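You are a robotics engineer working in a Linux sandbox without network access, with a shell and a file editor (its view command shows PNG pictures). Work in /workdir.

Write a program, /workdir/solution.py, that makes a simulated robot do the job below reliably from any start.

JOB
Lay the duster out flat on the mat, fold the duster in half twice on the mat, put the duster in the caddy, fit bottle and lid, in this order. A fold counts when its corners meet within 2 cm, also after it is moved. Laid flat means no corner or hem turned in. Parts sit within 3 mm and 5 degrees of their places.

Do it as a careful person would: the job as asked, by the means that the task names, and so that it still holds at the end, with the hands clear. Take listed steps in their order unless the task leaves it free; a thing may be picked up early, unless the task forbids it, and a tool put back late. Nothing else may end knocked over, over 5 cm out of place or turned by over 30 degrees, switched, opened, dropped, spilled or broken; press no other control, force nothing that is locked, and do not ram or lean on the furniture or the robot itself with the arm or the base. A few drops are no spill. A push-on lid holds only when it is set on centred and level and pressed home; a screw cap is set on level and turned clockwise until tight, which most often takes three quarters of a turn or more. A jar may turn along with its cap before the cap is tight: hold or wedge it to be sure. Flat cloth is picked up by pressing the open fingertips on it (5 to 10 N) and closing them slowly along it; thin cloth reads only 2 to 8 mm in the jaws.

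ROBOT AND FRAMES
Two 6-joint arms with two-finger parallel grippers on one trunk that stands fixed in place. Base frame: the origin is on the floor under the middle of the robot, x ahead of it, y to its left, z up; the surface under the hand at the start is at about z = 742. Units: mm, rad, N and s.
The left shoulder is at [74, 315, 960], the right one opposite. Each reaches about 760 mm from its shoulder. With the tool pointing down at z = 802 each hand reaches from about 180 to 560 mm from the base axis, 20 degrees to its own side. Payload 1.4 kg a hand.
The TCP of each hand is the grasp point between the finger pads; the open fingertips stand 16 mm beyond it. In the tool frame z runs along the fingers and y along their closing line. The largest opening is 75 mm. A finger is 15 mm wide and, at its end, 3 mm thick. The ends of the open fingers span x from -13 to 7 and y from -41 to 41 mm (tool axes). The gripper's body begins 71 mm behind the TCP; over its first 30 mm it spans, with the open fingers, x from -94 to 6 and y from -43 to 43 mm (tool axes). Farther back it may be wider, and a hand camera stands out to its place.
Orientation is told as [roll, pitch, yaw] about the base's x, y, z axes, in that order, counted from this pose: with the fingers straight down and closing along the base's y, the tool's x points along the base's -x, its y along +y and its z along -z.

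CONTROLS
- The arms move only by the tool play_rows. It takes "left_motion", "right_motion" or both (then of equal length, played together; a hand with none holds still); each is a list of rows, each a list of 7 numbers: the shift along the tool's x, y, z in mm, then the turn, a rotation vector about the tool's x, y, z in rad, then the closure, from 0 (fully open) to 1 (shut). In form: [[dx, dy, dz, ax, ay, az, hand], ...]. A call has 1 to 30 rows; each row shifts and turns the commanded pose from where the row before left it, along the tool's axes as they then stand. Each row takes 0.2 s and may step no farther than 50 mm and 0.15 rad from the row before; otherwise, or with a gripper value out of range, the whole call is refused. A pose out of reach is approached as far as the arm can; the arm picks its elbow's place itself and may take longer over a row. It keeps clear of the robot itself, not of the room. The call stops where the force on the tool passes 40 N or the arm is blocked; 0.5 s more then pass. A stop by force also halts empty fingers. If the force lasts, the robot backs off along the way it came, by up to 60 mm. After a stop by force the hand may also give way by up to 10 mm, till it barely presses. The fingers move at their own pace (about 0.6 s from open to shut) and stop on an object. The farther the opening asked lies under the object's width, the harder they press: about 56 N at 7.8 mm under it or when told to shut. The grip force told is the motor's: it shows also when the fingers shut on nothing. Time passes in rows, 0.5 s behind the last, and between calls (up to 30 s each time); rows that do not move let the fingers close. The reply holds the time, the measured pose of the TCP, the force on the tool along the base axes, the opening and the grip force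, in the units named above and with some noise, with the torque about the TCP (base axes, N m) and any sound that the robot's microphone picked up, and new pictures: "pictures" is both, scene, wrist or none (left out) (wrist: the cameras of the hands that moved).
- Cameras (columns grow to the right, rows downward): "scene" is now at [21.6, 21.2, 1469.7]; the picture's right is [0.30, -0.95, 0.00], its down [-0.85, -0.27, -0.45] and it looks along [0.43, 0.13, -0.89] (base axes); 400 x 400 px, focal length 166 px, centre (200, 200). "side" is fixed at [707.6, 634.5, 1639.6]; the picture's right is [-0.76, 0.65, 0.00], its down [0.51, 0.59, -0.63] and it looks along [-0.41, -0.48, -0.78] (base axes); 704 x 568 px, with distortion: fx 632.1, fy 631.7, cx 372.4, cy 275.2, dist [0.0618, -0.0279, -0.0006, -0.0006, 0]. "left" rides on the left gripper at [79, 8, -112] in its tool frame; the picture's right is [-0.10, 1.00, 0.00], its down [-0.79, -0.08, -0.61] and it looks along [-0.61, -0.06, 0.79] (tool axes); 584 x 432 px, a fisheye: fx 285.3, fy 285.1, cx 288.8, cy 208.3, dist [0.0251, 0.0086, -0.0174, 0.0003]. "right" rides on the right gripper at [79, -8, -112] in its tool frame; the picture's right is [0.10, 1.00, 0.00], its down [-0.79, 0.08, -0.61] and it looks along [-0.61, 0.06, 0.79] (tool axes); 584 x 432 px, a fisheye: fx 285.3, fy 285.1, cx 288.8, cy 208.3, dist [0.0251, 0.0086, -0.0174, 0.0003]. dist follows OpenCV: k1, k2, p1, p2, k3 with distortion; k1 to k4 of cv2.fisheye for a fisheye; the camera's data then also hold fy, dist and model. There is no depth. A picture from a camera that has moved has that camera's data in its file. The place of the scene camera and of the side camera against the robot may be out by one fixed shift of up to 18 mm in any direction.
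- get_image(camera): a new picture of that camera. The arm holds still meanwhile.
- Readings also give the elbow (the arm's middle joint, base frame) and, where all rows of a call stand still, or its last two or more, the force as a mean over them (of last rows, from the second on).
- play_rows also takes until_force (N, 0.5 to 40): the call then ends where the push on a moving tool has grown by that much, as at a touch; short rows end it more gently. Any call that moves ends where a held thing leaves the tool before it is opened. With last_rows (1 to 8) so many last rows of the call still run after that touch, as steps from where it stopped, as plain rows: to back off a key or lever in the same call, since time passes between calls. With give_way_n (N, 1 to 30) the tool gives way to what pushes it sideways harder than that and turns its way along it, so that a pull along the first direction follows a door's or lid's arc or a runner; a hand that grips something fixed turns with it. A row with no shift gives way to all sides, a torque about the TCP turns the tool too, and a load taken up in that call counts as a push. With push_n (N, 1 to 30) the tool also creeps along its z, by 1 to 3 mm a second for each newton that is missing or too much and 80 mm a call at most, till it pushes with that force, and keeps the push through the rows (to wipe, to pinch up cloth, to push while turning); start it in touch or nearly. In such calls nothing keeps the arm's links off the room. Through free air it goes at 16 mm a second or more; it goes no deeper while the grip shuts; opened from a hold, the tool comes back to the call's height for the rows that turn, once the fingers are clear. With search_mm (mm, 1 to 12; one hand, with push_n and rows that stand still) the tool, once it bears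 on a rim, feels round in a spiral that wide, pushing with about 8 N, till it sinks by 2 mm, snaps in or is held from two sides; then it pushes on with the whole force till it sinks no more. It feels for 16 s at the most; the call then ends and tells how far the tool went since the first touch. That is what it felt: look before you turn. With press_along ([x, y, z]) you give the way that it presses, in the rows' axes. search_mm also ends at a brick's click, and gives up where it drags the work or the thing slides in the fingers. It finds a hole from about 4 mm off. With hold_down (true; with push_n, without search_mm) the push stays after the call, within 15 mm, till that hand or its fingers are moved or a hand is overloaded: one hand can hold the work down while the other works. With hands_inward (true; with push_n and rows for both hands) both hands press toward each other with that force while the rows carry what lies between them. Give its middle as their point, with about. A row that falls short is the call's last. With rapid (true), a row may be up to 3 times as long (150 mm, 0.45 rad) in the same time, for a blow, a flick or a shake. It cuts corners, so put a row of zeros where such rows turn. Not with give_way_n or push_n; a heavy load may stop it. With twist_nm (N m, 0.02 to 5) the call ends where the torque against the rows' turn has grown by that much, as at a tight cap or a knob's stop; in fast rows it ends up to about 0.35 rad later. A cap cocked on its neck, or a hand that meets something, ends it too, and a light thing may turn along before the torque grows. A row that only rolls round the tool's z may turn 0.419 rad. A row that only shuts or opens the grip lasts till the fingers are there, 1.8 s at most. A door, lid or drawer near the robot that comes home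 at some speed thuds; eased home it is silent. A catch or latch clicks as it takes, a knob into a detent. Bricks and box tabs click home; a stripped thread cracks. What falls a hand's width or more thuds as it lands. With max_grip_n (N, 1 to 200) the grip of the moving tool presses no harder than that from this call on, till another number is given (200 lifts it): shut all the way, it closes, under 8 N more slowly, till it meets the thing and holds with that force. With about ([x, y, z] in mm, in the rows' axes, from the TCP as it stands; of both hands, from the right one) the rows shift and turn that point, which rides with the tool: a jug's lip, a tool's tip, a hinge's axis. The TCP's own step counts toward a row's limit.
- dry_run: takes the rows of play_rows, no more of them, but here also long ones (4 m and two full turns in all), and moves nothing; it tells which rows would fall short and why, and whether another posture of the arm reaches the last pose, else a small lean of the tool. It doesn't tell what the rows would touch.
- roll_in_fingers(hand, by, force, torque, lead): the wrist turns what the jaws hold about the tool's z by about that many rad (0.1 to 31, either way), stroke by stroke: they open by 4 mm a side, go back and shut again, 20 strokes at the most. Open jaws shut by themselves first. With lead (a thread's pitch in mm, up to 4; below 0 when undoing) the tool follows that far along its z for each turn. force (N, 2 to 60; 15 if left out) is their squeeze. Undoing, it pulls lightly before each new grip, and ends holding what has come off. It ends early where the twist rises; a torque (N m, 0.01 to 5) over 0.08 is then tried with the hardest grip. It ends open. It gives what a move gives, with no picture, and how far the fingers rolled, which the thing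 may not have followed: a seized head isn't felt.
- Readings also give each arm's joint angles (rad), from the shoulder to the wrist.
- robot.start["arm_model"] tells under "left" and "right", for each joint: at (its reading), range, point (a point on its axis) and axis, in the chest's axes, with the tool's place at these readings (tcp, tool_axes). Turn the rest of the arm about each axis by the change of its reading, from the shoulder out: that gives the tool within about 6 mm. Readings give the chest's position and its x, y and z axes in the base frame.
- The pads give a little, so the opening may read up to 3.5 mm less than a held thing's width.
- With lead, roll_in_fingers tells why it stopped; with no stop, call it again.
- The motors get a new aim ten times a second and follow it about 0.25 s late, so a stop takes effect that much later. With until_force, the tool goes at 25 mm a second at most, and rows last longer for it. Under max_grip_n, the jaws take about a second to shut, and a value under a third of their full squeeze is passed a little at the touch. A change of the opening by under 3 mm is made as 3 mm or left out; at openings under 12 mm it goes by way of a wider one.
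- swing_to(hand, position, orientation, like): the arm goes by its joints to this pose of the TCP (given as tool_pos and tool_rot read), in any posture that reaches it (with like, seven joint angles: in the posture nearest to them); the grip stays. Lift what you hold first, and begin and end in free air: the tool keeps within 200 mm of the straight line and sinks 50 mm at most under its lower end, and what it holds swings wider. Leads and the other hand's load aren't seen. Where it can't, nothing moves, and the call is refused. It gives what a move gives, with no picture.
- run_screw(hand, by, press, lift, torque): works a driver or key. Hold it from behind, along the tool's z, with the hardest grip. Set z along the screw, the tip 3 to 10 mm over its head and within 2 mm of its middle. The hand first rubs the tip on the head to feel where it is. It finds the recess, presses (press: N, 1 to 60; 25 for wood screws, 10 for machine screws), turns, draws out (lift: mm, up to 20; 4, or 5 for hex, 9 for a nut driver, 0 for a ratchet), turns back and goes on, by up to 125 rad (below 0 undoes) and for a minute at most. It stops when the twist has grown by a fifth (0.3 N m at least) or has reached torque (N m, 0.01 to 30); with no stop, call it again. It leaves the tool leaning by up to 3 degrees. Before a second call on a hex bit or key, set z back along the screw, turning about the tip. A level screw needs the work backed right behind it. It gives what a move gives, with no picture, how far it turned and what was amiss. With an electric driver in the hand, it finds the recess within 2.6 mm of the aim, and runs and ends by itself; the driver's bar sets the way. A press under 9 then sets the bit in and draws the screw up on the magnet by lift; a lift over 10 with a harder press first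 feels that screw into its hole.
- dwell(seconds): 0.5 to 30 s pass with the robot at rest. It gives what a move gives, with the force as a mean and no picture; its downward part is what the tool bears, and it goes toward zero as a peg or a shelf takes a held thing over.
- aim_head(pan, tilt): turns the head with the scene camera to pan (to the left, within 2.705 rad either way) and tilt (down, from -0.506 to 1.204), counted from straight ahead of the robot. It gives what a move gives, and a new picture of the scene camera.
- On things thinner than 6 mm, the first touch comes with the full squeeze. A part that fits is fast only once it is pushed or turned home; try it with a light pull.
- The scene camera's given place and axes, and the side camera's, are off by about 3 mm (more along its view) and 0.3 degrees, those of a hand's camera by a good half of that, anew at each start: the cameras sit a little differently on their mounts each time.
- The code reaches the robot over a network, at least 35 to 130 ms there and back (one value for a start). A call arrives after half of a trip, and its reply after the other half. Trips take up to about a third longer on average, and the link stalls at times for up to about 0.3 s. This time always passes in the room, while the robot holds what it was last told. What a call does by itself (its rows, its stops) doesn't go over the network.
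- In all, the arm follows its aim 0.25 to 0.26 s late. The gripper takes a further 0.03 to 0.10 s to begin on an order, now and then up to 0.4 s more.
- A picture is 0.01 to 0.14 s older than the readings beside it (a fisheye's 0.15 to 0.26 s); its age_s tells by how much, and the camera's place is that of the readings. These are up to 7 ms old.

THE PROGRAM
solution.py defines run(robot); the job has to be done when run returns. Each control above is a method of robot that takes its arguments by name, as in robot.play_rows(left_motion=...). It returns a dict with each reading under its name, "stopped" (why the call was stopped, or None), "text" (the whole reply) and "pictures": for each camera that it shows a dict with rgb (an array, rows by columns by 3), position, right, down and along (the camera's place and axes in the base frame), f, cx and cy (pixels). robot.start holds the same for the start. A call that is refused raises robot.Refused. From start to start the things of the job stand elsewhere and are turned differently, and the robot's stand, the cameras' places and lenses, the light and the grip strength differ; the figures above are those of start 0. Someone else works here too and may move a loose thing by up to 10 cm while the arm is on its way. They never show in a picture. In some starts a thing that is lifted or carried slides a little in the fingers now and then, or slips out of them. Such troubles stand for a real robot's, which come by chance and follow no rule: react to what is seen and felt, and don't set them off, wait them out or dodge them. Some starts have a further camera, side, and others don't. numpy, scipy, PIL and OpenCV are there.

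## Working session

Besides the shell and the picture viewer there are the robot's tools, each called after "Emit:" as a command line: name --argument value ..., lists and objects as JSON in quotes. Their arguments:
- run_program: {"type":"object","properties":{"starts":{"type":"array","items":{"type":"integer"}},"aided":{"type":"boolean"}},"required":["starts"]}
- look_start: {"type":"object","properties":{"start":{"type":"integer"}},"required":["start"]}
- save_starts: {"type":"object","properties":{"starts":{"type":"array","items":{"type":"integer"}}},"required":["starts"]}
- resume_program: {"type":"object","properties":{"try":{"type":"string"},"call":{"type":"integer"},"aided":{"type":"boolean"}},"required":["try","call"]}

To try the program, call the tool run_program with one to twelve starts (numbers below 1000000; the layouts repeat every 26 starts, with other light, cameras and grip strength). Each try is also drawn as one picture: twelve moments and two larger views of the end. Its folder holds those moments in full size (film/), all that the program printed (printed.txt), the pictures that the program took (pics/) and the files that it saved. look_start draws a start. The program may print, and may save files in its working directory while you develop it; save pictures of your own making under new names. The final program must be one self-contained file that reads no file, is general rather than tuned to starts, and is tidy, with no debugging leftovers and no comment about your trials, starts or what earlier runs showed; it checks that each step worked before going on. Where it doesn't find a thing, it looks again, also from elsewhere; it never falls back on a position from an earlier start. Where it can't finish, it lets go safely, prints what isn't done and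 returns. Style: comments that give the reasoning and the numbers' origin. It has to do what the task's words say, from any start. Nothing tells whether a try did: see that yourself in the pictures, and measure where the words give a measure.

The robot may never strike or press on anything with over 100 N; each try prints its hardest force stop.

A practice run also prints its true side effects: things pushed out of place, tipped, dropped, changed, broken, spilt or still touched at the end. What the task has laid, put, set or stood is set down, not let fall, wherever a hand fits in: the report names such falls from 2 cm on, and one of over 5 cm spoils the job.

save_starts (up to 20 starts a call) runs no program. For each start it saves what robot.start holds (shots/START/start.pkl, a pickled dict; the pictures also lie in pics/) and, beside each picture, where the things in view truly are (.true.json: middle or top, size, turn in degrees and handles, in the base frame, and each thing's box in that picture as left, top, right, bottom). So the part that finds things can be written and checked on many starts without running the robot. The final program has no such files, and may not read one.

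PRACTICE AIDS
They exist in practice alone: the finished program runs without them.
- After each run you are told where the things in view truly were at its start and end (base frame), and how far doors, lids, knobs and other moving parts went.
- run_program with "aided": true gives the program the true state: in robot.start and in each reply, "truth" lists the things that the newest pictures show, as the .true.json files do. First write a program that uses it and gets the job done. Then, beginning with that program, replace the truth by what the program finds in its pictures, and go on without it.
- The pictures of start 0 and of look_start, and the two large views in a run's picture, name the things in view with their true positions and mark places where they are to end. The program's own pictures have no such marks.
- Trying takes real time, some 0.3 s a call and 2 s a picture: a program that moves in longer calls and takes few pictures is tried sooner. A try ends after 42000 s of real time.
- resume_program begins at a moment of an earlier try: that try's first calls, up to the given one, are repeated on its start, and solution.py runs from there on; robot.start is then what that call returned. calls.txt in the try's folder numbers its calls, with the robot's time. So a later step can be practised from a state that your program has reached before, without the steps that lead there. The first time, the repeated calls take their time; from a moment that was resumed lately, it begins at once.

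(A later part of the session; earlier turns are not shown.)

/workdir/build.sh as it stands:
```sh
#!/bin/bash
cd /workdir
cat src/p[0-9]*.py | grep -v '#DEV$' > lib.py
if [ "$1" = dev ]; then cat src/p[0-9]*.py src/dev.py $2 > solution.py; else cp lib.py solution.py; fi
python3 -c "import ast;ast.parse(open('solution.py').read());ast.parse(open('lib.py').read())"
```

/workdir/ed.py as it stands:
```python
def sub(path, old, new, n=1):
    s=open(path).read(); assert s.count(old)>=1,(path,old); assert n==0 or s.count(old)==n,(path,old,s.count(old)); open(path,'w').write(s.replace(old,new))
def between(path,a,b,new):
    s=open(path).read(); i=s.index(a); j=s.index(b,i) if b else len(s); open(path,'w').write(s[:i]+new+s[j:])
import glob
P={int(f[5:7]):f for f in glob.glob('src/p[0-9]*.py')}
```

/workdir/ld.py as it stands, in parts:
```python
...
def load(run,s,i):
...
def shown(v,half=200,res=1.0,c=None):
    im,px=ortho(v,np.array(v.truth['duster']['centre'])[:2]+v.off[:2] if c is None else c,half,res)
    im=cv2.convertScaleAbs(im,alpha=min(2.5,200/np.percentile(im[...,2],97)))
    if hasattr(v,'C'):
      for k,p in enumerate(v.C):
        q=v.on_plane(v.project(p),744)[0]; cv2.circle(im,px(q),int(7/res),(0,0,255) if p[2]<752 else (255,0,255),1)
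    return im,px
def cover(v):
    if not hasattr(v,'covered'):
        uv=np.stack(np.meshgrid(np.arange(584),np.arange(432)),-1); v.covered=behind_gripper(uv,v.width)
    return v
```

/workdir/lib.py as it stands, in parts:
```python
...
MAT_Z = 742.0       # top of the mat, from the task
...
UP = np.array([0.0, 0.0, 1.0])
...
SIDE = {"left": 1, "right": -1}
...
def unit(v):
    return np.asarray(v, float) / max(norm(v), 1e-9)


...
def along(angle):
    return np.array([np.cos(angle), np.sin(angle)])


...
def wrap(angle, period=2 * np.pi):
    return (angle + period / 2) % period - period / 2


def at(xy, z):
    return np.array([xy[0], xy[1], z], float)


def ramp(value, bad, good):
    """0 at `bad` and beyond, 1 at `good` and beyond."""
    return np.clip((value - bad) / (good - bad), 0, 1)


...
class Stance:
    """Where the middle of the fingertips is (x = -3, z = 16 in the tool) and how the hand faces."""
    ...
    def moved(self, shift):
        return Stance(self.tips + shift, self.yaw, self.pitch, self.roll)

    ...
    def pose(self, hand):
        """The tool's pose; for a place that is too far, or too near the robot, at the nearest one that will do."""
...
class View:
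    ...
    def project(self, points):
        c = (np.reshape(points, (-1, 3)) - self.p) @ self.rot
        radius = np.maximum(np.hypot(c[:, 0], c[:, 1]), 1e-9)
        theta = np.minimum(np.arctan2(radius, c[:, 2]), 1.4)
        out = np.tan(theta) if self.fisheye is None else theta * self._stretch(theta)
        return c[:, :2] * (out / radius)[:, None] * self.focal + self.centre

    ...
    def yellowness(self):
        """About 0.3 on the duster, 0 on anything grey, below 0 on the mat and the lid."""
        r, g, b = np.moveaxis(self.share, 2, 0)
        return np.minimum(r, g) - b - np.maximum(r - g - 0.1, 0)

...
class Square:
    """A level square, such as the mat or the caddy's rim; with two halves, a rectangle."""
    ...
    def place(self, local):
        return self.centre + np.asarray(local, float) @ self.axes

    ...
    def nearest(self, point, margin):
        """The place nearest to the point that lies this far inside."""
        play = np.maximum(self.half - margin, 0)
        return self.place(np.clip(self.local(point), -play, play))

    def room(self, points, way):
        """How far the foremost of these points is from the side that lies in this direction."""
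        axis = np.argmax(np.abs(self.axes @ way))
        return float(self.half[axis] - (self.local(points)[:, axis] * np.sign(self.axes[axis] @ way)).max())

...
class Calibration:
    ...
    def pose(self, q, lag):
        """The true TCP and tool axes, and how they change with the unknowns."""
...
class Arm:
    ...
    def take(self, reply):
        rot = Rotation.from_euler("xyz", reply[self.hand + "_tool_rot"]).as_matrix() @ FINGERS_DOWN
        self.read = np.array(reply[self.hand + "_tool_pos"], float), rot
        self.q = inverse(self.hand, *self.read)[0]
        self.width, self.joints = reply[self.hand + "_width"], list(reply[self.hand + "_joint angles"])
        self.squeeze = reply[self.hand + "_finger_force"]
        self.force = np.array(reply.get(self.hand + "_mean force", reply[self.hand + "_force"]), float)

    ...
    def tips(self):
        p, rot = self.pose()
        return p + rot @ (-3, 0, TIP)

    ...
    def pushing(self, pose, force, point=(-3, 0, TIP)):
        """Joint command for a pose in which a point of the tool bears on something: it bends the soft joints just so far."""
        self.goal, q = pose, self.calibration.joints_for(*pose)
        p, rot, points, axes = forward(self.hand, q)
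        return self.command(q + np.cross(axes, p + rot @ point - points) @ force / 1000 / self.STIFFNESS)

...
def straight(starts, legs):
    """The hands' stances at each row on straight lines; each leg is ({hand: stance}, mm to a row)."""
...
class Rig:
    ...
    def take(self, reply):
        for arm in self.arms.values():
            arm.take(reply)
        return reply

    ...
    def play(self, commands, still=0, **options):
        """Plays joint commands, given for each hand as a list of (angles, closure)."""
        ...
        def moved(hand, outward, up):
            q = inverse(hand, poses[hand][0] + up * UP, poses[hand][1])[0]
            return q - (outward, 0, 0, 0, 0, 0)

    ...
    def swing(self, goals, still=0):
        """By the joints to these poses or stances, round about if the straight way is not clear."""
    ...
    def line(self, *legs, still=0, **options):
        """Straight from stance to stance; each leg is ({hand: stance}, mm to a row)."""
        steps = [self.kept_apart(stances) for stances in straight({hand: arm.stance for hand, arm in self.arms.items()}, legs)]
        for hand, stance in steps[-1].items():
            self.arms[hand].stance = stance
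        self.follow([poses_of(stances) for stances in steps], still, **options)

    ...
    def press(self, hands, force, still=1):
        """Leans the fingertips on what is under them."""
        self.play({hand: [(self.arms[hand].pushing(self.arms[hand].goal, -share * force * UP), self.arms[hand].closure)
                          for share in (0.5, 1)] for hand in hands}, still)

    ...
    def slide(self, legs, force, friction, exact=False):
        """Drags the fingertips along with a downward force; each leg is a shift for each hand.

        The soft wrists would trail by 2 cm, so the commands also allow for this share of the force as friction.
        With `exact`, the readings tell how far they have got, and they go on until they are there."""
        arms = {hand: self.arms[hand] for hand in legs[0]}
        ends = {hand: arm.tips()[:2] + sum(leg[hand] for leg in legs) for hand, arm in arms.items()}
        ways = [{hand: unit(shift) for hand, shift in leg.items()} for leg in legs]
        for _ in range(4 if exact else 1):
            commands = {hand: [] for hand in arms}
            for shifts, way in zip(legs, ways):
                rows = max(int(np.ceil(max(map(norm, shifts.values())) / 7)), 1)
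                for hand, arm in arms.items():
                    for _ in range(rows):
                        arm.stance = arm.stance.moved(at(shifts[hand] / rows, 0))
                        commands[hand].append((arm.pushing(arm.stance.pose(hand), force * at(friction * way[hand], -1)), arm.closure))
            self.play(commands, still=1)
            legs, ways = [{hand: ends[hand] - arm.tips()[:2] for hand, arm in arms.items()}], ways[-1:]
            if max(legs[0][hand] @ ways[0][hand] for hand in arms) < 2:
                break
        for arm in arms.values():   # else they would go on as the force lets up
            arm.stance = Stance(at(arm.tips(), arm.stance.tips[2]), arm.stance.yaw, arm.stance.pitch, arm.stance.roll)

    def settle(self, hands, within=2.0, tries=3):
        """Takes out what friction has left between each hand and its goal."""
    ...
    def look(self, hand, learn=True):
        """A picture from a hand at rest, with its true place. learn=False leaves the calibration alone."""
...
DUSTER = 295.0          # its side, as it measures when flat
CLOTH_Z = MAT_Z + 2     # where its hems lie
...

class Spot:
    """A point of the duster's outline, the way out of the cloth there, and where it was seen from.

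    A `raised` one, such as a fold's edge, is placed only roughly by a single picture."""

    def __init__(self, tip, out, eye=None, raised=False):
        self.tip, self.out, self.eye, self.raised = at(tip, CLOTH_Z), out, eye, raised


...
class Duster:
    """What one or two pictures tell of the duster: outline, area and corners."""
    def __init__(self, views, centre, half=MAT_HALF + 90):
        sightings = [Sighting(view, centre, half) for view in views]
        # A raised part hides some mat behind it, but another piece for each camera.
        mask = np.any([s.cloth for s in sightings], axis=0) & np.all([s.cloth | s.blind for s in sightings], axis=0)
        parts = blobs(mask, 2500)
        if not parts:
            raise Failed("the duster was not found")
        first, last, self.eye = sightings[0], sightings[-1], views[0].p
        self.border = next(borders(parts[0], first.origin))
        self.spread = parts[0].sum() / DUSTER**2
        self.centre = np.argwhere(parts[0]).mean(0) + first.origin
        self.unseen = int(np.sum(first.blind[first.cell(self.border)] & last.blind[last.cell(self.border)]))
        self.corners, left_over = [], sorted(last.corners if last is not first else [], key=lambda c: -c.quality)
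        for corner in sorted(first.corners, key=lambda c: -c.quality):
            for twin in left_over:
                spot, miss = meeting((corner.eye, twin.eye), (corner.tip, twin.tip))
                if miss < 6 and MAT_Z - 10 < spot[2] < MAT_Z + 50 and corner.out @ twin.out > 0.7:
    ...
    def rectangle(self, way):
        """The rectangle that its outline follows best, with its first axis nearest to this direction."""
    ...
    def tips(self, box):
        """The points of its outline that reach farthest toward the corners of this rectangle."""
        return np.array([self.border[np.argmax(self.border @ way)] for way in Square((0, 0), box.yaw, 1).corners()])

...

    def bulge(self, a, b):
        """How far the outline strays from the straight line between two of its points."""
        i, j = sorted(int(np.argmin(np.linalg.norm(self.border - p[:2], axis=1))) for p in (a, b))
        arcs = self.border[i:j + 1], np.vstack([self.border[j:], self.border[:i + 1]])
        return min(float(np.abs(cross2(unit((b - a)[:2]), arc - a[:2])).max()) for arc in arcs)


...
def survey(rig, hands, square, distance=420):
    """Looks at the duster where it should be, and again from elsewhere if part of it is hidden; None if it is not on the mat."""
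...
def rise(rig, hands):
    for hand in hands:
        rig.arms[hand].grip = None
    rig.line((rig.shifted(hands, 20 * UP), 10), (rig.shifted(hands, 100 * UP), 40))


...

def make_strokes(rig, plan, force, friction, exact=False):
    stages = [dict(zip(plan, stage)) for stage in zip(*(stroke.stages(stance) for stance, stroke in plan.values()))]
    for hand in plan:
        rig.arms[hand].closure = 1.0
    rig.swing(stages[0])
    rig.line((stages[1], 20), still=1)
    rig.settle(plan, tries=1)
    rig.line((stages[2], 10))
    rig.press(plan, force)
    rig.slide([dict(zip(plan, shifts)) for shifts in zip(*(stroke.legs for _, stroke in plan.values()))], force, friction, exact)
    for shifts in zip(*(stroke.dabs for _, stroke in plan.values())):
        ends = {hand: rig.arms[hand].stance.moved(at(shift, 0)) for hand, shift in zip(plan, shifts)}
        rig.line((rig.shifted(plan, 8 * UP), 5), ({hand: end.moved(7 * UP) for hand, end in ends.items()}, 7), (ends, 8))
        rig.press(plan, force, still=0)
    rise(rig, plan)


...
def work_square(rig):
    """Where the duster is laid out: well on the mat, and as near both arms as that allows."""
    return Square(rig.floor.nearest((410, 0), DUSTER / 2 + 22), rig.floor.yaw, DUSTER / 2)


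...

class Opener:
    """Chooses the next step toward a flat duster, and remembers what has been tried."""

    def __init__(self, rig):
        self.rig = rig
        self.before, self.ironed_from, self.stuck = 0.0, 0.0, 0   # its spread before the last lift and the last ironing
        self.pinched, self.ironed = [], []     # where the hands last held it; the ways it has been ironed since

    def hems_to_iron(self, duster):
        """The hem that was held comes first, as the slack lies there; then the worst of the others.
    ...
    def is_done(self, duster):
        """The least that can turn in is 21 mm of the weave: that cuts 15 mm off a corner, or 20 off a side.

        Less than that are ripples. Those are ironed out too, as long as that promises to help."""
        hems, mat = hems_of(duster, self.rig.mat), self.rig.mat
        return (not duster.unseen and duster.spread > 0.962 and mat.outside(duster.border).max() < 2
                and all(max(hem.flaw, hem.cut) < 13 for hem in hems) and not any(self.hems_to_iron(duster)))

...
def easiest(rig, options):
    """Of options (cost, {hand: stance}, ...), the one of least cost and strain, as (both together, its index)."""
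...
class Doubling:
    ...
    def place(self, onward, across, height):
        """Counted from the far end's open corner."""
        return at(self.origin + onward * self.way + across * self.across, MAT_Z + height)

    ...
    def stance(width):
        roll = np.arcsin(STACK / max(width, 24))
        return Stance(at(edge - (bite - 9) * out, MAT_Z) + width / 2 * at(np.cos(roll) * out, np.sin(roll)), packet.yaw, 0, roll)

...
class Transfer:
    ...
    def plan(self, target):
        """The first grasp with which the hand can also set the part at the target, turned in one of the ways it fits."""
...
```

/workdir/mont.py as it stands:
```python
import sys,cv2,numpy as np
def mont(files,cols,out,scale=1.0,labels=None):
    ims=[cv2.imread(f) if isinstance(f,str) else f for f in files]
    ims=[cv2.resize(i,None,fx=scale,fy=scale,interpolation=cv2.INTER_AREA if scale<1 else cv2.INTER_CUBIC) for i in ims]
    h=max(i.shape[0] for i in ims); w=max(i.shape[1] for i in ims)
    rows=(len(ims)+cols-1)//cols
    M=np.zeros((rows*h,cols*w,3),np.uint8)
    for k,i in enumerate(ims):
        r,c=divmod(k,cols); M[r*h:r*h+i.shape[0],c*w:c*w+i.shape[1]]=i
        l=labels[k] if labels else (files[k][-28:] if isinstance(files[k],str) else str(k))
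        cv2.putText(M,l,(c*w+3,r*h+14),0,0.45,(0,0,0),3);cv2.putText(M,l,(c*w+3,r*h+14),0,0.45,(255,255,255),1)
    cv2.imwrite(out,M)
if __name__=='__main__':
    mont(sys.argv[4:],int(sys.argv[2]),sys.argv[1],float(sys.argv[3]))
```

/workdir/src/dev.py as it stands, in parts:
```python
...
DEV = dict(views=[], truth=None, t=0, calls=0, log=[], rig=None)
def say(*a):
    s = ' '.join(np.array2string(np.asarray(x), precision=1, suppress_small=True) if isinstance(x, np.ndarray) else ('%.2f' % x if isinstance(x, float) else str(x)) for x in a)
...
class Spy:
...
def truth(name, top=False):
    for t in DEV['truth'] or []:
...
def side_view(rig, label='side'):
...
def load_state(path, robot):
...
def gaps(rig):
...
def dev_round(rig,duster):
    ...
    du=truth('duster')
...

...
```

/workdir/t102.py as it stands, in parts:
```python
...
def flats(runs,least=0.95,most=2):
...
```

View /workdir/v/a.png

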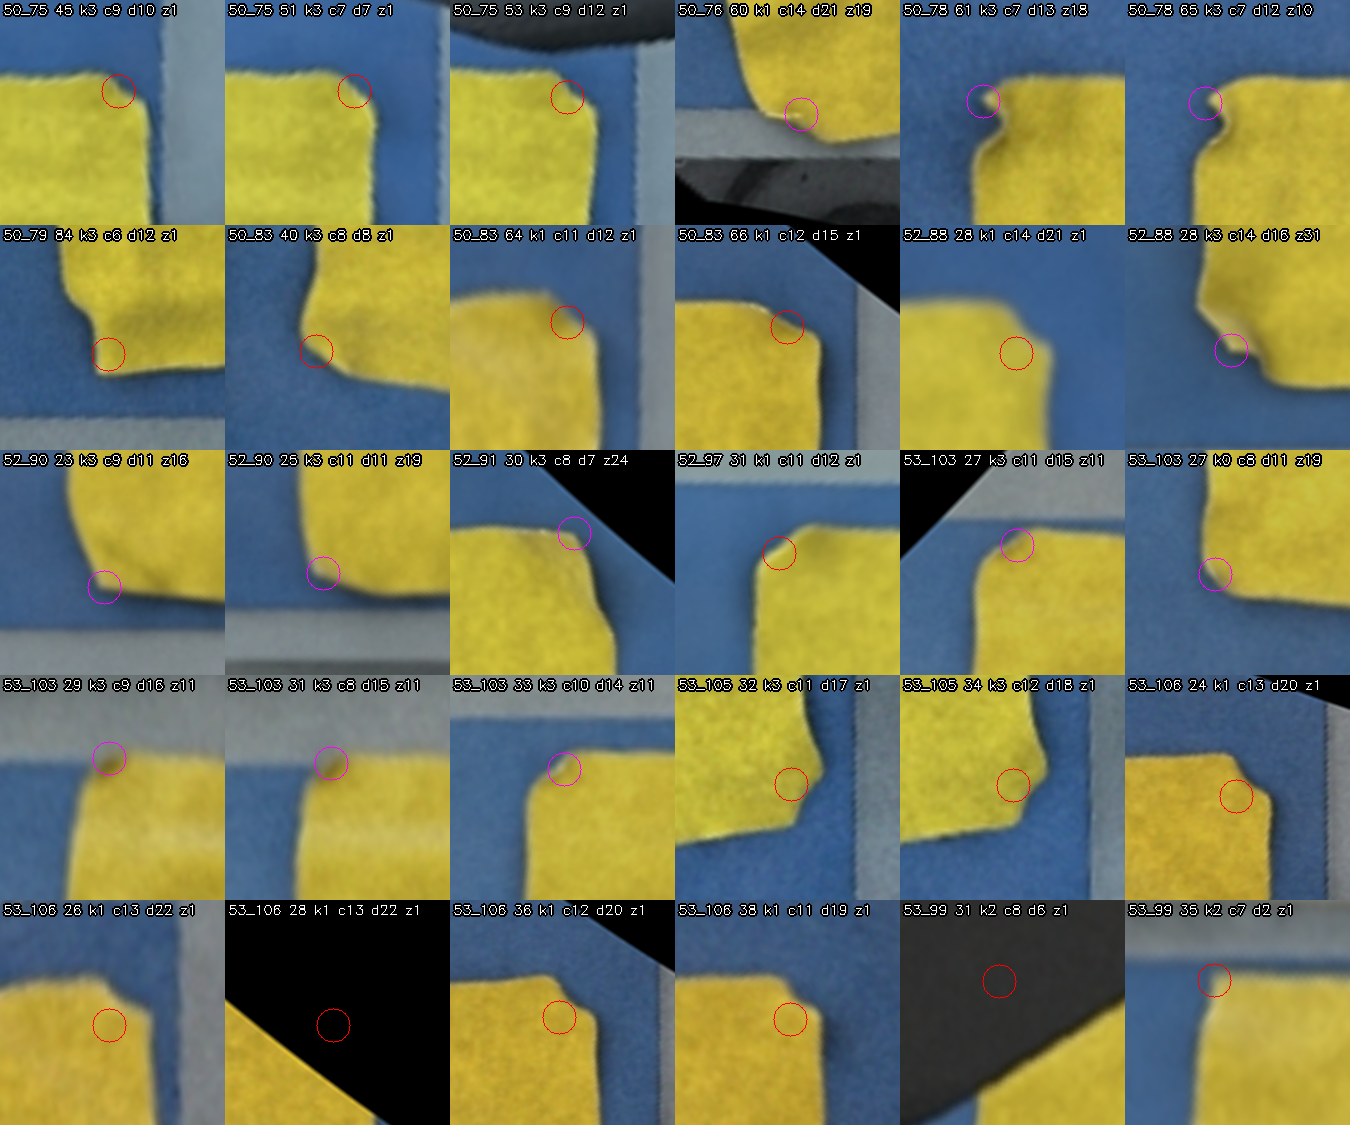

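```bash
cd /workdir; for f in runs/04[5-9]_start*/dev.txt runs/05*_start*/dev.txt; do grep -m1 -H "STATE 0_" $f; done | sed 's/runs.//; s/.dev.txt:/ /' | sort -t' ' -k3 -n | head -12; cat x3.py; cat mock.py | head -60
```

```text
047_start64 [100 217s] STATE 0_100
047_start66 [98 217s] STATE 0_98
047_start70 [102 220s] STATE 0_102
047_start67 [106 237s] STATE 0_106
052_start95 [121 262s] STATE 0_121
052_start96 [119 262s] STATE 0_119
046_start50 [5 274s] STATE 0_5
053_start109 [143 296s] STATE 0_143
052_start90 [141 306s] STATE 0_141
047_start68 [131 310s] STATE 0_131
052_start86 [150 318s] STATE 0_150
052_start92 [151 321s] STATE 0_151
def resumed(robot, path, span):
    rig = load_state(path, robot); rig.take(robot.start); DEV['rig'] = rig; DEV['t'] = robot.start['t']; DEV['limit'] = DEV['t']+span
    DEV['side'] = not os.getcwd().startswith('/tmp/mock'); return rig
def run(robot):
    robot = Spy(robot); DEV['V'] = {}
    try:
        rig = resumed(robot, '/workdir/runs/050_start80/state_1_172.pkl', 130)
        if not DEV['side']: globals()['standing_corner'] = lambda v, g, *a: g; globals()['holding'] = lambda rig: [*SIDE]
        d = Doubling(rig, Square((442.2, 48.0), 4.633, (72.4, 149.2))); d.perform()
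        rig.robot.dwell(seconds=1.5); dev_at(d, 'after', [d.second]); say('GAPS', gaps(rig))
    except TimeUp: say('TIME UP')
    except Failed as f: say('FAILED', f)
"""Kinematic stand-in for smoke tests: python3 mock.py START"""
import sys,os,pickle,json,glob,runpy,numpy as np,cv2
from scipy.spatial.transform import Rotation
import lib
from lib import *
class Refused(Exception): pass
class Mock:
    Refused=Refused
    def __init__(s,n):
        s.start=pickle.load(open(f'/workdir/shots/{n}/start.pkl','rb')); s.t=0; s.T={}; s.start['pictures'].pop('side',None)
        for f in glob.glob(f'/workdir/shots/{n}/pics/*.true.json'):
            j=json.load(open(f)); j=j if isinstance(j,list) else [v for v in j.values() if isinstance(v,list)][0]
            for t in j: s.T[t['name']+('T' if 'top' in t else '')]=t
        s.start['truth']=list(s.T.values()); s.mat=Square(s.T['matT']['top'],0,210)
        s.pose={h:(np.array(s.start[h+'_tool_pos']),Rotation.from_euler('xyz',s.start[h+'_tool_rot']).as_matrix()@FINGERS_DOWN) for h in SIDE}
        s.w={h:75. for h in SIDE}; s.held={h:False for h in SIDE}; s.scene=s.start['pictures']['scene']; s.k=0
        c=np.array(s.T['duster']['centre'][:2]); w=s.mat.nearest((430,0),165)
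        s.shapes=[c+np.array([(-60,-60),(10,-110),(60,-30),(50,70),(-10,100),(-60,40)]),
                  w+np.array([(150,-150),(150,150),(-20,60),(-150,-150)]), w+np.array([(147,-147),(147,147),(-125,135),(-105,0),(-125,-135)]),
                  w+np.array([(147,-147),(147,147),(-147,147),(-147,-147)]), w+np.array([(0,-150),(0,150),(-150,150),(-150,-150)]),w+np.array([(0,-150),(0,0),(-150,0),(-150,-150)]),w+np.array([(0,0),(0,1),(1,0)])]
        s.poly=s.shapes[0]; s.part={}; s.was={}; s.open={h:True for h in SIDE}
    def reply(s,**k):
        if s.k>=3:
            if not hasattr(s,'own') or s.k==3: s.own=np.c_[s.shapes[3],[744]*4]
            o=s.own.copy()
            for h in SIDE:
                if s.held[h]:
                    near=np.linalg.norm(s.own[:,:2]-s.at[h][:2],axis=1)<70; o[near]+=s.pose[h][0]-s.at[h]
            s.T['duster']['own_corners']=o.tolist()
        r=dict(t=s.t,stopped=None,text='',pictures={},truth=list(s.T.values()))
        for h in SIDE:
            p,R=s.pose[h]; r[h+'_tool_pos']=p.tolist(); r[h+'_tool_rot']=Rotation.from_matrix(R@FINGERS_DOWN).as_euler('xyz').tolist(); r[h+'_width']=s.w[h]; r[h+'_force']=[0,0,0]; r[h+'_finger_force']=0.; r[h+'_joint angles']=[0]*7
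        if all(s.held.values()) and s.pose['left'][0][2]>1000:
            d=s.pose['left'][0]-s.pose['right'][0]; over=max(norm(d)-275,0)/2
            for h in SIDE: r[h+'_tool_pos']=(s.pose[h][0]-SIDE[h]*unit(d)*over).tolist()
        r.update(k); return r
    def play_rows(s,**k):
        for h in SIDE:
            rows=k.get(h+'_motion')
            if not rows: continue
            assert len(rows)<=30
            for r in rows:
                m=3 if k.get('rapid') else 1
                assert norm(r[:3])<=50*m and norm(r[3:6])<=.15*m and 0<=r[6]<=1,r
                p,R=s.pose[h]; s.pose[h]=p+R@r[:3],R@turn(r[3:6]); w=75*(1-r[6])
                if norm((s.pose[h][0]-p)[:2])>9 and s.held[h] and 775<p[2]: s.dir=unit((s.pose[h][0]-p)[:2])
                if w<2.5 and s.w[h]>2.6 and p[2]<790 and s.open[h]: s.held[h]=True; s.__dict__.setdefault('at',{})[h]=p.copy(); s.high=0
                if w<1 and not any(s.held.values()) and p[2]<765 and s.k==2 and not s.open[h] and s.t>s.__dict__.setdefault('ti',s.t)+20: s.k=3; s.poly=s.shapes[3]
                s.open[h]=w>2.5
                if w>9 and s.held[h]:
                    s.held[h]=False
                    if not any(s.held.values()) and (s.k<4 or (s.k==4 and s.high>950) or (s.k==5 and s.mat.outside(p)>0)):
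                        s.k=min(s.k+1,len(s.shapes)-1); s.poly=s.shapes[s.k]
                        if s.k in (4,5):
                            a,b=s.was['left'],s.was['right']; u=unit(a-b); v=left_of(u)*np.sign(left_of(u)@s.dir); c=(a+b)/2; L=147 if s.k==4 else 74
                            s.poly=np.array([c+u*L+v*22,c-u*L+v*22,c-u*L-v*125,c+u*L-v*125]); print('laid',c,v,s.dir)
                            s.own=np.c_[s.poly[[3,2,2,3]] if s.k==4 else s.poly[[1]*4],[744]*4]
                            if s.k==5: s.poly=s.mat.nearest((390,0),100)+np.array([(-72,-72),(72,-72),(72,72),(-72,72)]); s.own=np.c_[s.poly[[0]*4],[744]*4]
                        if s.k==6: s.poly=np.array(s.T['caddyT']['top'][:2])+np.array([(-70,-70),(70,-70),(70,70),(-70,70)])
                if s.held[h]: s.was[h]=s.pose[h][0][:2]; s.high=max(s.high,s.pose[h][0][2])
```

```bash
cd /workdir; cat > pp.py <<'EOF'
from ed import *
sub(P[6],'''        first, last, self.eye = sightings[0], sightings[-1], views[0].p
''','''        first, last, self.eye, self.views = sightings[0], sightings[-1], views[0].p, views
''')
sub(P[6],'''class Spot:
''','''def shading(view, square, cell, z, blur):
    """How much brighter than its surroundings (within `blur` mm) the cloth is over a square, and where there is cloth."""
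    grid = np.stack(np.meshgrid(*(np.arange(-half, half + 0.1, cell) for half in square.half), indexing="ij"), -1)
    places = square.place(grid.reshape(-1, 2))
    uv = view.project(np.c_[places, np.full(len(places), z)]).reshape(grid.shape).astype(np.float32)
    light, yellow = (cv2.remap(image.astype(np.float32), uv, None, cv2.INTER_LINEAR) for image in (view.smooth[..., :2].sum(2), view.yellowness()))
    light, cloth = np.log(light + 10), ndimage.binary_erosion(yellow > 0.11, iterations=5).astype(np.float32)
    around = cv2.GaussianBlur(light * cloth, (0, 0), blur / cell) / (cv2.GaussianBlur(cloth, (0, 0), blur / cell) + 1e-6)
    return (light - around) * cloth, yellow > 0.11


class Spot:
''')
sub(P[6],'''    def bulge(self, a, b):
''','''    def grain(self, box):
        """How many times stronger its ripples run from this rectangle's near left to its far right than the other way."""
        x, y = np.meshgrid(*[np.sqrt(2) * np.arange(-32, 33)] * 2, indexing="ij")     # along the diagonals, for cells of 2 mm
        ripple = np.exp(-((x - y) / 25)**2 / 2 - ((x + y) / 3)**2 / 2) * (((x + y) / 3)**2 - 1)
        shades = [np.clip(shading(view, Square(box.centre, box.yaw, DUSTER / 2), 2, CLOTH_Z, 12)[0], -0.04, 0.04) for view in self.views]
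        one, other = (sum(cv2.filter2D(shade, -1, kernel, borderType=cv2.BORDER_CONSTANT).std() for shade in shades)
                      for kernel in (ripple, ripple[::-1]))
        return one / other

    def bulge(self, a, b):
''')
sub(P[8],'''class Opener:
''','''def spin(rig, duster):
    """Two shut fingertips turn the flat duster left by a quarter turn; False if they have no room.

    They stand on its far left and near right, and keep that diagonal taut, which draws the ripples across it flat."""
    floor, box, work = rig.floor, duster.rectangle(rig.floor.axes[0]), work_square(rig)
    twist, shares = wrap(floor.yaw + np.pi / 2 - box.yaw), np.linspace(0, 1, 13)

    def over(share, radius, facing):
        angle = box.yaw + share * twist
        extent = DUSTER / 2 * np.abs(along(angle - floor.yaw)).sum() + 5
        middle = box.centre + ramp(share, 0, 0.3) * (floor.nearest(work.centre, extent) - box.centre)
        places = {hand: middle + side * (radius + DEV.get('grow', 10) * share) * along(angle + np.pi / 4) for hand, side in SIDE.items()}
        return {hand: Stance(at(place, MAT_Z + 2), (share - 0.5) * twist + SIDE[hand] * facing) for hand, place in places.items()}

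    choices = [*product(DEV.get('radii', (165, 145, 125)), (0.2, -0.1, 0.5))]
    cost, index = easiest(rig, [((165 - radius) / 100 + abs(facing - 0.2) / 2, *(over(share, radius, facing) for share in shares[::3]))
                                for radius, facing in choices])
    say('SPIN', box.centre, 'twist', twist, 'cost', float(cost), choices[index]) #DEV
    if cost > 2.5:
        return False
    first, *path = (over(share, *choices[index]) for share in shares)
    touch_down(rig, first, DEV.get('force', 4))
    commands = {hand: [] for hand in SIDE}
    for stances in straight(first, [(stances, 7) for stances in path]):
        apart = unit(stances["left"].tips - stances["right"].tips)
        for hand, arm in rig.arms.items():
            way, arm.stance = unit(stances[hand].tips - arm.stance.tips), stances[hand]
            commands[hand].append((arm.pushing(arm.stance.pose(hand), DEV.get('force', 4) * (0.6 * way + DEV.get('pull', 0.3) * SIDE[hand] * apart - UP)), 1.0))
    if DEV.get('steps'): #DEV
        for k in range(0, len(commands["left"]), 12): rig.play({h: c[k:k + 12] for h, c in commands.items()}, still=1); side_view(rig, 'spin_side'); say('spun', [a.tips() for a in rig.arms.values()], gaps(rig), truth('duster')['top_z']) #DEV
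    else: #DEV
     rig.play(commands, still=1)
    say('spun', *[x for h, a in rig.arms.items() for x in (h, 'err', a.tips() - a.stance.tips, 'F', a.force)]) #DEV
    rig.stay(SIDE)
    rise(rig, SIDE)
    return True


class Opener:
''')
between(P[7],'def make_strokes','    rig.slide([dict','''def touch_down(rig, stances, force):
    """Shut fingertips come down to these stances, and press."""
    for hand in stances:
        rig.arms[hand].closure = 1.0
    rig.swing({hand: stance.moved(60 * UP) for hand, stance in stances.items()})
    rig.line(({hand: stance.moved(12 * UP) for hand, stance in stances.items()}, 20), still=1)
    rig.settle(stances, tries=1)
    rig.line((stances, 10))
    rig.press(stances, force)


def make_strokes(rig, plan, force, friction, exact=False):
    touch_down(rig, {hand: stance for hand, (stance, _) in plan.items()}, force)
    say('pressed', *[x for hand in plan for x in (hand, 'err', rig.arms[hand].tips() - plan[hand][1].start, 'F', rig.arms[hand].force)]) #DEV
''')
sub(P[3],'''        for arm in arms.values():   # else they would go on as the force lets up
            arm.stance''','''        self.stay(arms)

    def stay(self, hands):
        """Dragged fingertips are to stay where they have got to; else they would go on as the force lets up."""
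        for arm in (self.arms[hand] for hand in hands):
            arm.stance''')
EOF
python3 pp.py; cat > x4.py <<'EOF'
def resumed(robot, path, span):
    rig = load_state(path, robot); rig.take(robot.start); DEV['rig'] = rig; DEV['t'] = robot.start['t']; DEV['limit'] = DEV['t']+span
    DEV['side'] = not os.getcwd().startswith('/tmp/mock'); return rig
def run(robot):
    robot = Spy(robot); DEV['V'] = {}; DEV['steps'] = 1
    try:
        rig = resumed(robot, '/workdir/runs/047_start64/state_0_100.pkl', 130)
        work = work_square(rig); square = Square(work.centre, work.yaw, work.half + 30)
        duster = Duster([rig.look(h) for h in SIDE], rig.mat.centre); dev_round(rig, duster); say('GRAIN', duster.grain(duster.rectangle(rig.floor.axes[0])))
        spin(rig, duster)
        duster = survey(rig, SIDE, square); dev_round(rig, duster); say('GRAIN', duster.grain(duster.rectangle(rig.floor.axes[0])))
        Opener(rig).is_done(duster)
    except TimeUp: say('TIME UP')
    except Failed as f: say('FAILED', f)
EOF
cat mres2.py; ./build.sh dev x4.py; cat > t109.py <<'EOF'
from t102 import *
import lib,time
from lib import *
lib.DEV={}
n=0
for vs in flats(['047'],0.97):
    v=vs[0]; du=Duster([cover(x) for x in vs],v.mat.centre); d=v.C[2]-v.C[0]; t=time.time()
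    print(v.name,int(d[0]*d[1]>0),'%.2f'%du.grain(du.rectangle(np.array([1.,0]))),'%.2fs'%(time.time()-t),end=' | '); n+=1
    if n>14: break
EOF
python3 t109.py
```

```text
"""mock resume: python3 mres.py START statefile x y yaw"""
import sys,os,numpy as np,mock
from mock import *
n=int(sys.argv[1]); d='/tmp/mock_res'; os.system(f'rm -rf {d}; mkdir {d}'); m=Mock(n); os.chdir(d)
G={'__name__':'sol'}; exec(compile(open('/workdir/solution.py').read(),'/workdir/solution.py','exec'),G)
rig=G['load_state'](sys.argv[2],None); m.mat=Square(rig.mat.centre,rig.mat.yaw,210)
for h,a in rig.arms.items(): m.pose[h]=a.sent
m.k=5; b=Square([float(x) for x in sys.argv[3:5]],float(sys.argv[5]),(int(sys.argv[6]) if len(sys.argv)>6 else 72,73)); m.poly=b.corners(); m.own=np.c_[m.poly[[3,3,3,3]],[744]*4]; m.T['duster']['own_corners']=m.own.tolist(); m.start.update(m.reply(pictures=m.start['pictures']))
L=G['load_state']
def load(p,r):
    rig=L(p,r)
    for a in rig.arms.values(): a.calibration=G['Calibration'](a.hand); a.calibration.mean[:]=0; a.calibration.cov*=1e-6
    return rig
G['load_state']=load; G['find_caddy']=lambda *a:G['Square'](m.T['caddyT']['top'],0,96.3)
G['run'](m); os.system(r"grep -v 'view\|  tips' dev.txt | cut -c1-220")Traceback (most recent call last):
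  File "<string>", line 1, in <module>
    import ast;ast.parse(open('solution.py').read());ast.parse(open('lib.py').read())
                                                     ~~~~~~~~~^^^^^^^^^^^^^^^^^^^^^^^
    return compile(source, filename, mode, flags,
                   _feature_version=feature_version, optimize=optimize)
  File "<unknown>", line 2111
    rig.play(commands, still=1)
                               ^
IndentationError: unindent does not match any outer indentation level
Traceback (most recent call last):
  File "/workdir/t109.py", line 1, in <module>
    from t102 import *
  File "/workdir/t102.py", line 2, in <module>
    from ld import *
  File "/workdir/ld.py", line 2, in <module>
    from lib import *
  File "/workdir/lib.py", line 2111
    rig.play(commands, still=1)
                               ^
IndentationError: unindent does not match any outer indentation level
```

```bash
cd /workdir; cat > pp.py <<'EOF'
from ed import *
between(P[8],"    if DEV.get('steps'): #DEV","    say('spun', *[x for h","""    while DEV.get('steps') and len(commands["left"]) > 16: rig.play({h: c[:13] for h, c in commands.items()}, still=1); commands = {h: c[13:] for h, c in commands.items()}; side_view(rig, 'spin_side'); say('spun', *[a.tips() for a in rig.arms.values()], gaps(rig), truth('duster')['top_z']) #DEV
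    rig.play(commands, still=1)
""")
EOF
python3 pp.py; ./build.sh dev x4.py; python3 t109.py; echo; grep "FOLD\|ROUND" runs/047_start64/dev.txt | head -8 | cut -c1-150; sed -i 's/^m.k=5; b=Square(\[float(x) for x in sys.argv\[3:5\]\],float(sys.argv\[5\]),(int(sys.argv\[6\]) if len(sys.argv)>6 else 72,73))/m.k=5; b=Square([float(x) for x in sys.argv[3:5]],float(sys.argv[5]),(int(sys.argv[6]) if len(sys.argv)>6 else 72,int(sys.argv[7]) if len(sys.argv)>7 else 73))/' mres2.py; python3 mres2.py 12 /workdir/runs/047_start64/state_0_100.pkl 450 60 0.1 147 147
```

```text
[21 48s] ROUND 0 spread 0.22 true 0.24 top 806.00 gaps [ 89.8 142.3  53.2 103.5  56.7 192.3] unseen 0 [0.26, 0.13, 0.12, 0.1]
[80 179s] ROUND 1 spread 0.90 true 0.91 top 766.00 gaps [291.  270.  285.2 264.4 401.3 384.2] unseen 0 [1.0, 0.71, 0.41, 0.32]
[90 198s] ROUND 2 spread 0.97 true 0.97 top 756.00 gaps [297.  291.  285.2 284.4 416.5 401.7] unseen 0 [1.0, 1.0, 0.73, 0.16]
[100 217s] ROUND 3 spread 1.00 true 1.00 top 751.00 gaps [297.  296.  293.  295.  420.  415.1] unseen 0 [1.0, 0.88, 0.75, 0.17]
[121 258s] FOLD size [139.7 298.9] at [452.4  40.1] yaw -1.82 stray -35.48 8.15 spread 0.44 gaps [294.4  12.1 292.6  11.  303.4 283.7] top 770.00 open
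[129 275s] ROUND 4 spread 0.46 true 0.48 top 776.00 gaps [295.7  11.7 292.6  11.1 303.4 284.9] unseen 0 [0.97, 0.92, 0.65, 0.06]
[148 321s] ROUND 5 spread 0.90 true 0.90 top 763.00 gaps [297.  287.7 239.1 293.2 382.  405.9] unseen 0 [1.0, 1.0, 0.87, 0.7]
[158 342s] ROUND 6 spread 0.99 true 0.99 top 751.00 gaps [293.  289.  294.  296.1 410.8 417.9] unseen 0 [1.0, 0.92, 0.78, 0.49]Traceback (most recent call last):
  File "/workdir/t109.py", line 8, in <module>
    print(v.name,int(d[0]*d[1]>0),'%.2f'%du.grain(du.rectangle(np.array([1.,0]))),'%.2fs'%(time.time()-t),end=' | '); n+=1
                                         ~~~~~~~~^^^^^^^^^^^^^^^^^^^^^^^^^^^^^^^^
  File "/workdir/lib.py", line 1457, in grain
    shades = [np.clip(shading(view, Square(box.centre, box.yaw, DUSTER / 2), 2, CLOTH_Z, 12)[0], -0.04, 0.04) for view in self.views]
                      ~~~~~~~^^^^^^^^^^^^^^^^^^^^^^^^^^^^^^^^^^^^^^^^^^^^^^^^^^^^^^^^^^^^^^^
  File "/workdir/lib.py", line 1293, in shading
    grid = np.stack(np.meshgrid(*(np.arange(-half, half + 0.1, cell) for half in square.half), indexing="ij"), -1)
                                                                                 ^^^^^^^^^^^
TypeError: iteration over a 0-d array
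Traceback (most recent call last):
  File "/workdir/mres2.py", line 15, in <module>
    G['run'](m); os.system(r"grep -v 'view\|  tips' dev.txt | cut -c1-220")
    ~~~~~~~~^^^
  File "/workdir/solution.py", line 3263, in run
    duster = Duster([rig.look(h) for h in SIDE], rig.mat.centre); dev_round(rig, duster); say('GRAIN', duster.grain(duster.rectangle(rig.floor.axes[0])))
                                                                                                       ~~~~~~~~~~~~^^^^^^^^^^^^^^^^^^^^^^^^^^^^^^^^^^^^^
  File "/workdir/solution.py", line 1463, in grain
    shades = [np.clip(shading(view, Square(box.centre, box.yaw, DUSTER / 2), 2, CLOTH_Z, 12)[0], -0.04, 0.04) for view in self.views]
                      ~~~~~~~^^^^^^^^^^^^^^^^^^^^^^^^^^^^^^^^^^^^^^^^^^^^^^^^^^^^^^^^^^^^^^^
  File "/workdir/solution.py", line 1299, in shading
    grid = np.stack(np.meshgrid(*(np.arange(-half, half + 0.1, cell) for half in square.half), indexing="ij"), -1)
                                                                                 ^^^^^^^^^^^
TypeError: iteration over a 0-d array
```

```bash
cd /workdir; sed -n '/^class Square/,/^def /p' src/p02_camera.py src/p01_geometry.py | head -48; python3 - <<'EOF'
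from ed import *
sub(P[6],"def shading(view, square, cell, z, blur):","def shading(view, square, cell, z, blur):")
sub(P[6],"np.stack(np.meshgrid(*(np.arange(-half, half + 0.1, cell) for half in square.half), indexing=\"ij\"), -1)","np.stack(np.meshgrid(*[np.arange(-square.half, square.half + 0.1, cell)] * 2, indexing=\"ij\"), -1)")
EOF
./build.sh dev x4.py; python3 t109.py; echo;  python3 mres2.py 12 /workdir/runs/047_start64/state_0_100.pkl 450 60 0.1 147 147
```

```text
class Square:
    """A level square, such as the mat or the caddy's rim; with two halves, a rectangle."""

    def __init__(self, centre, yaw, half):
        self.centre, self.yaw, self.half = np.array(centre[:2], float), float(yaw), np.array(half, float)
        self.axes = np.array([along(yaw), along(yaw + np.pi / 2)])

    def local(self, points):
        return (np.asarray(points)[..., :2] - self.centre) @ self.axes.T

    def place(self, local):
        return self.centre + np.asarray(local, float) @ self.axes

    def outside(self, points):
        """How far points lie outside the nearest side (below 0 inside)."""
        return (np.abs(self.local(points)) - self.half).max(-1)

    def distance(self, points):
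        return np.linalg.norm(np.maximum(np.abs(self.local(points)) - self.half, 0), axis=-1)

    def nearest(self, point, margin):
        """The place nearest to the point that lies this far inside."""
        play = np.maximum(self.half - margin, 0)
        return self.place(np.clip(self.local(point), -play, play))

    def room(self, points, way):
        """How far the foremost of these points is from the side that lies in this direction."""
        axis = np.argmax(np.abs(self.axes @ way))
        return float(self.half[axis] - (self.local(points)[:, axis] * np.sign(self.axes[axis] @ way)).max())

    def side_of(self, points):
        """0 to 3 for the side that each point lies at."""
        q = self.local(points)
        return np.where(np.abs(q[:, 0]) > np.abs(q[:, 1]), 2 * (q[:, 0] < 0), 1 + 2 * (q[:, 1] < 0))

    def corners(self):
        return self.place(self.half * np.array([[-1, -1], [1, -1], [1, 1], [-1, 1]]))


def mat_border(view):
047_62 38 0 2.65 0.05s | 047_63 42 1 1.12 0.04s | 047_64 17 0 1.90 0.04s | 047_64 19 0 1.53 0.04s | 047_64 34 0 1.17 0.03s | 047_64 36 0 1.19 0.04s | 047_65 30 1 0.93 0.04s | 047_65 32 1 1.14 0.04s | 047_65 47 1 1.08 0.04s | 047_66 18 1 1.08 0.04s | 047_66 82 1 1.26 0.04s | 047_66 84 1 1.15 0.04s | 047_67 20 0 1.62 0.04s | 047_67 78 0 1.93 0.04s | 047_68 24 1 1.05 0.04s | 
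[2 0s] ROUND 0 spread 0.99 true 0.24 top 806.00 gaps [0. 0. 0. 0. 0. 0.] unseen 0 [1.0, 0.99, 0.9, 0.9]
[2 0s] GRAIN 0.689742
[2 0s] SPIN [450.   59.7] twist 1.47 cost 0.64 (125, 0.2)
[8 13s] spun [512.8 260.2 736.5] [426.7  -2.1 729. ] [0. 0. 0. 0. 0. 0.] 806.00
[9 17s] spun [453.5 285.9 736.1] [504.4   1.4 734.8] [0. 0. 0. 0. 0. 0.] 806.00
[10 20s] spun [378.8 245.  738.8] [526.9 -26.6 718.7] [0. 0. 0. 0. 0. 0.] 806.00
[11 24s] spun left err [-30.4   0.2  -3.9] F [0. 0. 0.] right err [  1.1  -2.8 -24.6] F [0. 0. 0.]
[15 30s] ROUND 1 spread 0.99 true 0.24 top 806.00 gaps [0. 0. 0. 0. 0. 0.] unseen 0 [1.0, 1.0, 1.0, 0.9]
[15 30s] GRAIN 1.1503314
[15 30s] flat? flaw [1.8 1.9 2.5 1.8] cut [1.  1.1 1.1 1. ] out 39.01 yaw 0.11
```

Emit:
resume_program --try "047_start64" --call 100 --aided true

```text
start 64: the program ran to its end; ended at 252 s after 20 calls; force stops 0; side effects: none; picture: runs/054_start64/film.png
truly, at the start (base frame, mm): duster middle [474.0, 141.0, 763.0], its own corners [[491.0, 145.0, 743.0], [497.0, 56.0, 753.0], [500.0, 198.0, 761.0], [501.0, 248.0, 743.0]], 24% lying open; mat top [480.0, 150.0, 742.0], turned -90.0 degrees; caddy top [440.0, -195.0, 744.0], turned -90.0 degrees; polish bottle middle [736.0, 417.0, 792.0], turned -101.0 degrees; caddy lid middle [421.0, 558.0, 760.0], turned -118.0 degrees; caddy middle [464.0, -195.0, 767.0], turned -90.0 degrees
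truly, at the end (base frame, mm): duster middle [416.0, 136.0, 746.0], its own corners [[254.0, 56.0, 743.0], [537.0, -35.0, 743.0], [572.0, 261.0, 743.0], [280.0, 271.0, 746.0]], 88% lying open; mat top [480.0, 150.0, 742.0], turned -90.0 degrees; caddy top [440.0, -195.0, 744.0], turned -90.0 degrees; polish bottle middle [736.0, 417.0, 792.0], turned -101.0 degrees; caddy lid middle [421.0, 558.0, 760.0], turned -118.0 degrees; caddy middle [464.0, -195.0, 767.0], turned -90.0 degrees; leaflet middle [831.0, 96.0, 873.0], turned -93.0 degrees
```

```bash
cd /workdir; grep -v "  tips" runs/054_start64/dev.txt | cut -c1-220; python3 - <<'EOF'
from ld import *
ims=[];labs=[]
for i in range(8):
    v=load('054',64,i)
    if v is None: break
    ims.append(shown(v,260,1.25,np.array([480.,150]))[0]); labs.append('%d %s'%(i,v.label))
mont(ims,4,'v/a.png',1.0,labs)
EOF
```

```text
[1 217s] view 0 run left 340 [-0.1  0.5 -0.1  0.   0.   0.1] [[294, 268, 744], [296, -29, 743], [592, -28, 743], [589, 265, 745]] 1.00
[2 217s] view 1 run right 328 [ 0.1  0.8 -0.5 -0.  -0.   0. ] [[294, 268, 744], [296, -29, 743], [592, -28, 743], [589, 265, 745]] 1.00
[2 217s] ROUND 0 spread 1.00 true 1.00 top 751.00 gaps [297.  296.  293.  295.  420.  415.1] unseen 0 [0.85, 0.78, 0.73, 0.21]
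[2 217s] GRAIN 1.4925268
[2 217s] SPIN [448.1 117.9] twist 1.57 cost 0.18 (165, 0.2)
[9 232s] view 2 spin_side   [[274, 218, 743], [385, -59, 746], [655, 54, 743], [551, 327, 750]] 1.00
[9 232s] spun [535.3 286.5 745.1] [405.4 -21.8 744.4] [298.4 292.7 292.2 297.8 414.8 420.2] 754.00
[11 236s] view 3 spin_side   [[272, 156, 744], [475, -62, 749], [684, 148, 743], [485, 362, 752]] 1.00
[11 236s] spun [482.5 319.7 745.5] [481.5 -24.1 744.5] [297.9 296.3 292.4 296.4 412.1 424.1] 755.00
[13 239s] view 4 spin_side   [[258, 89, 744], [516, -59, 743], [649, 208, 743], [389, 342, 750]] 0.99
[13 239s] spun [400.2 300.  745.2] [540.4 -26.3 747. ] [297.4 298.3 292.6 285.  408.7 420.7] 754.00
[15 242s] view 5 spin_side   [[255, 57, 743], [534, -45, 743], [597, 246, 743], [309, 289, 750]] 0.92
[15 242s] spun [330.6 250.8 744.9] [560.7 -41.1 746. ] [297.1 297.7 291.3 238.3 390.7 402.8] 761.00
[16 244s] spun left err [-9.5  5.4  1. ] F [7.2 3.1 3.1] right err [ 1.9 -7.7  2.7] F [-12.1  -7.6   6.7]
[19 252s] view 6 look_at left 280 [ 1.7 -0.1  0.3 -0.   0.   0.1] [[254, 56, 743], [537, -35, 743], [572, 261, 743], [280, 271, 746]] 0.88
[20 252s] view 7 look_at right 293 [-0.   0.5 -0.2  0.  -0.  -0.1] [[254, 56, 743], [537, -35, 743], [572, 261, 743], [280, 271, 746]] 0.88
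[20 252s] ROUND 1 spread 0.88 true 0.88 top 764.00 gaps [297.3 298.1 292.2 216.6 378.4 399.6] unseen 0 [1.0, 1.0, 0.95, 0.35]
[20 252s] GRAIN 1.3380013
[20 252s] flat? flaw [10.3  6.5  6.1 79.5] cut [0. 0. 0. 0.] out 13.93 yaw -0.30
```

View /workdir/v/a.png

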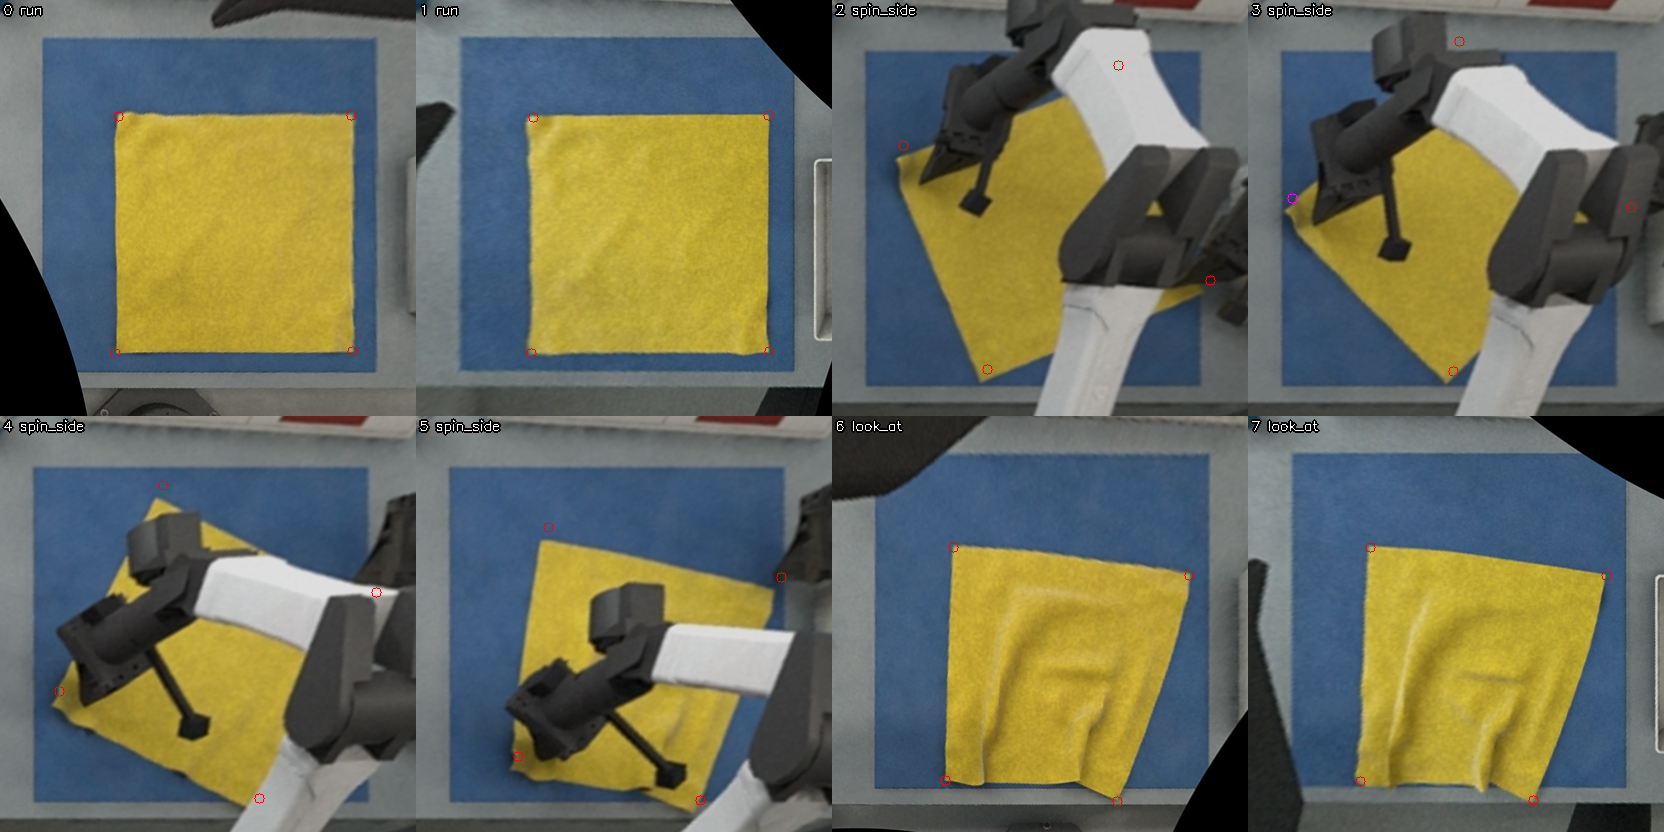

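```bash
cd /workdir; cat > pp.py <<'EOF'
from ed import *
between(P[8],'''    floor, box, work = rig.floor, duster.rectangle''','''        places = {hand: middle''','''    box, shares = duster.rectangle(rig.floor.axes[0]), np.linspace(0, 1, 13)
    twist = wrap(rig.floor.yaw + np.pi / 2 - box.yaw) + DEV.get('more', 0.12)     # the fingertips slip by so much

    def over(share, radius, facing):
        # Its corners stay on the mat only about the mat's middle.
        angle, middle = box.yaw + share * twist, box.centre + ramp(share, 0, 0.3) * (rig.floor.centre - box.centre)
''')
sub(P[8],"DEV.get('grow', 10)","DEV.get('grow', 6)")
sub(P[8],"DEV.get('pull', 0.3)","DEV.get('pull', 0.15)")
EOF
python3 pp.py; ./build.sh dev x4.py;  python3 mres2.py 12 /workdir/runs/047_start64/state_0_100.pkl 450 60 0.1 147 147 | grep SPIN
```

```text
[2 0s] SPIN [450.   59.7] twist 1.59 cost 0.73 (125, 0.2)
```

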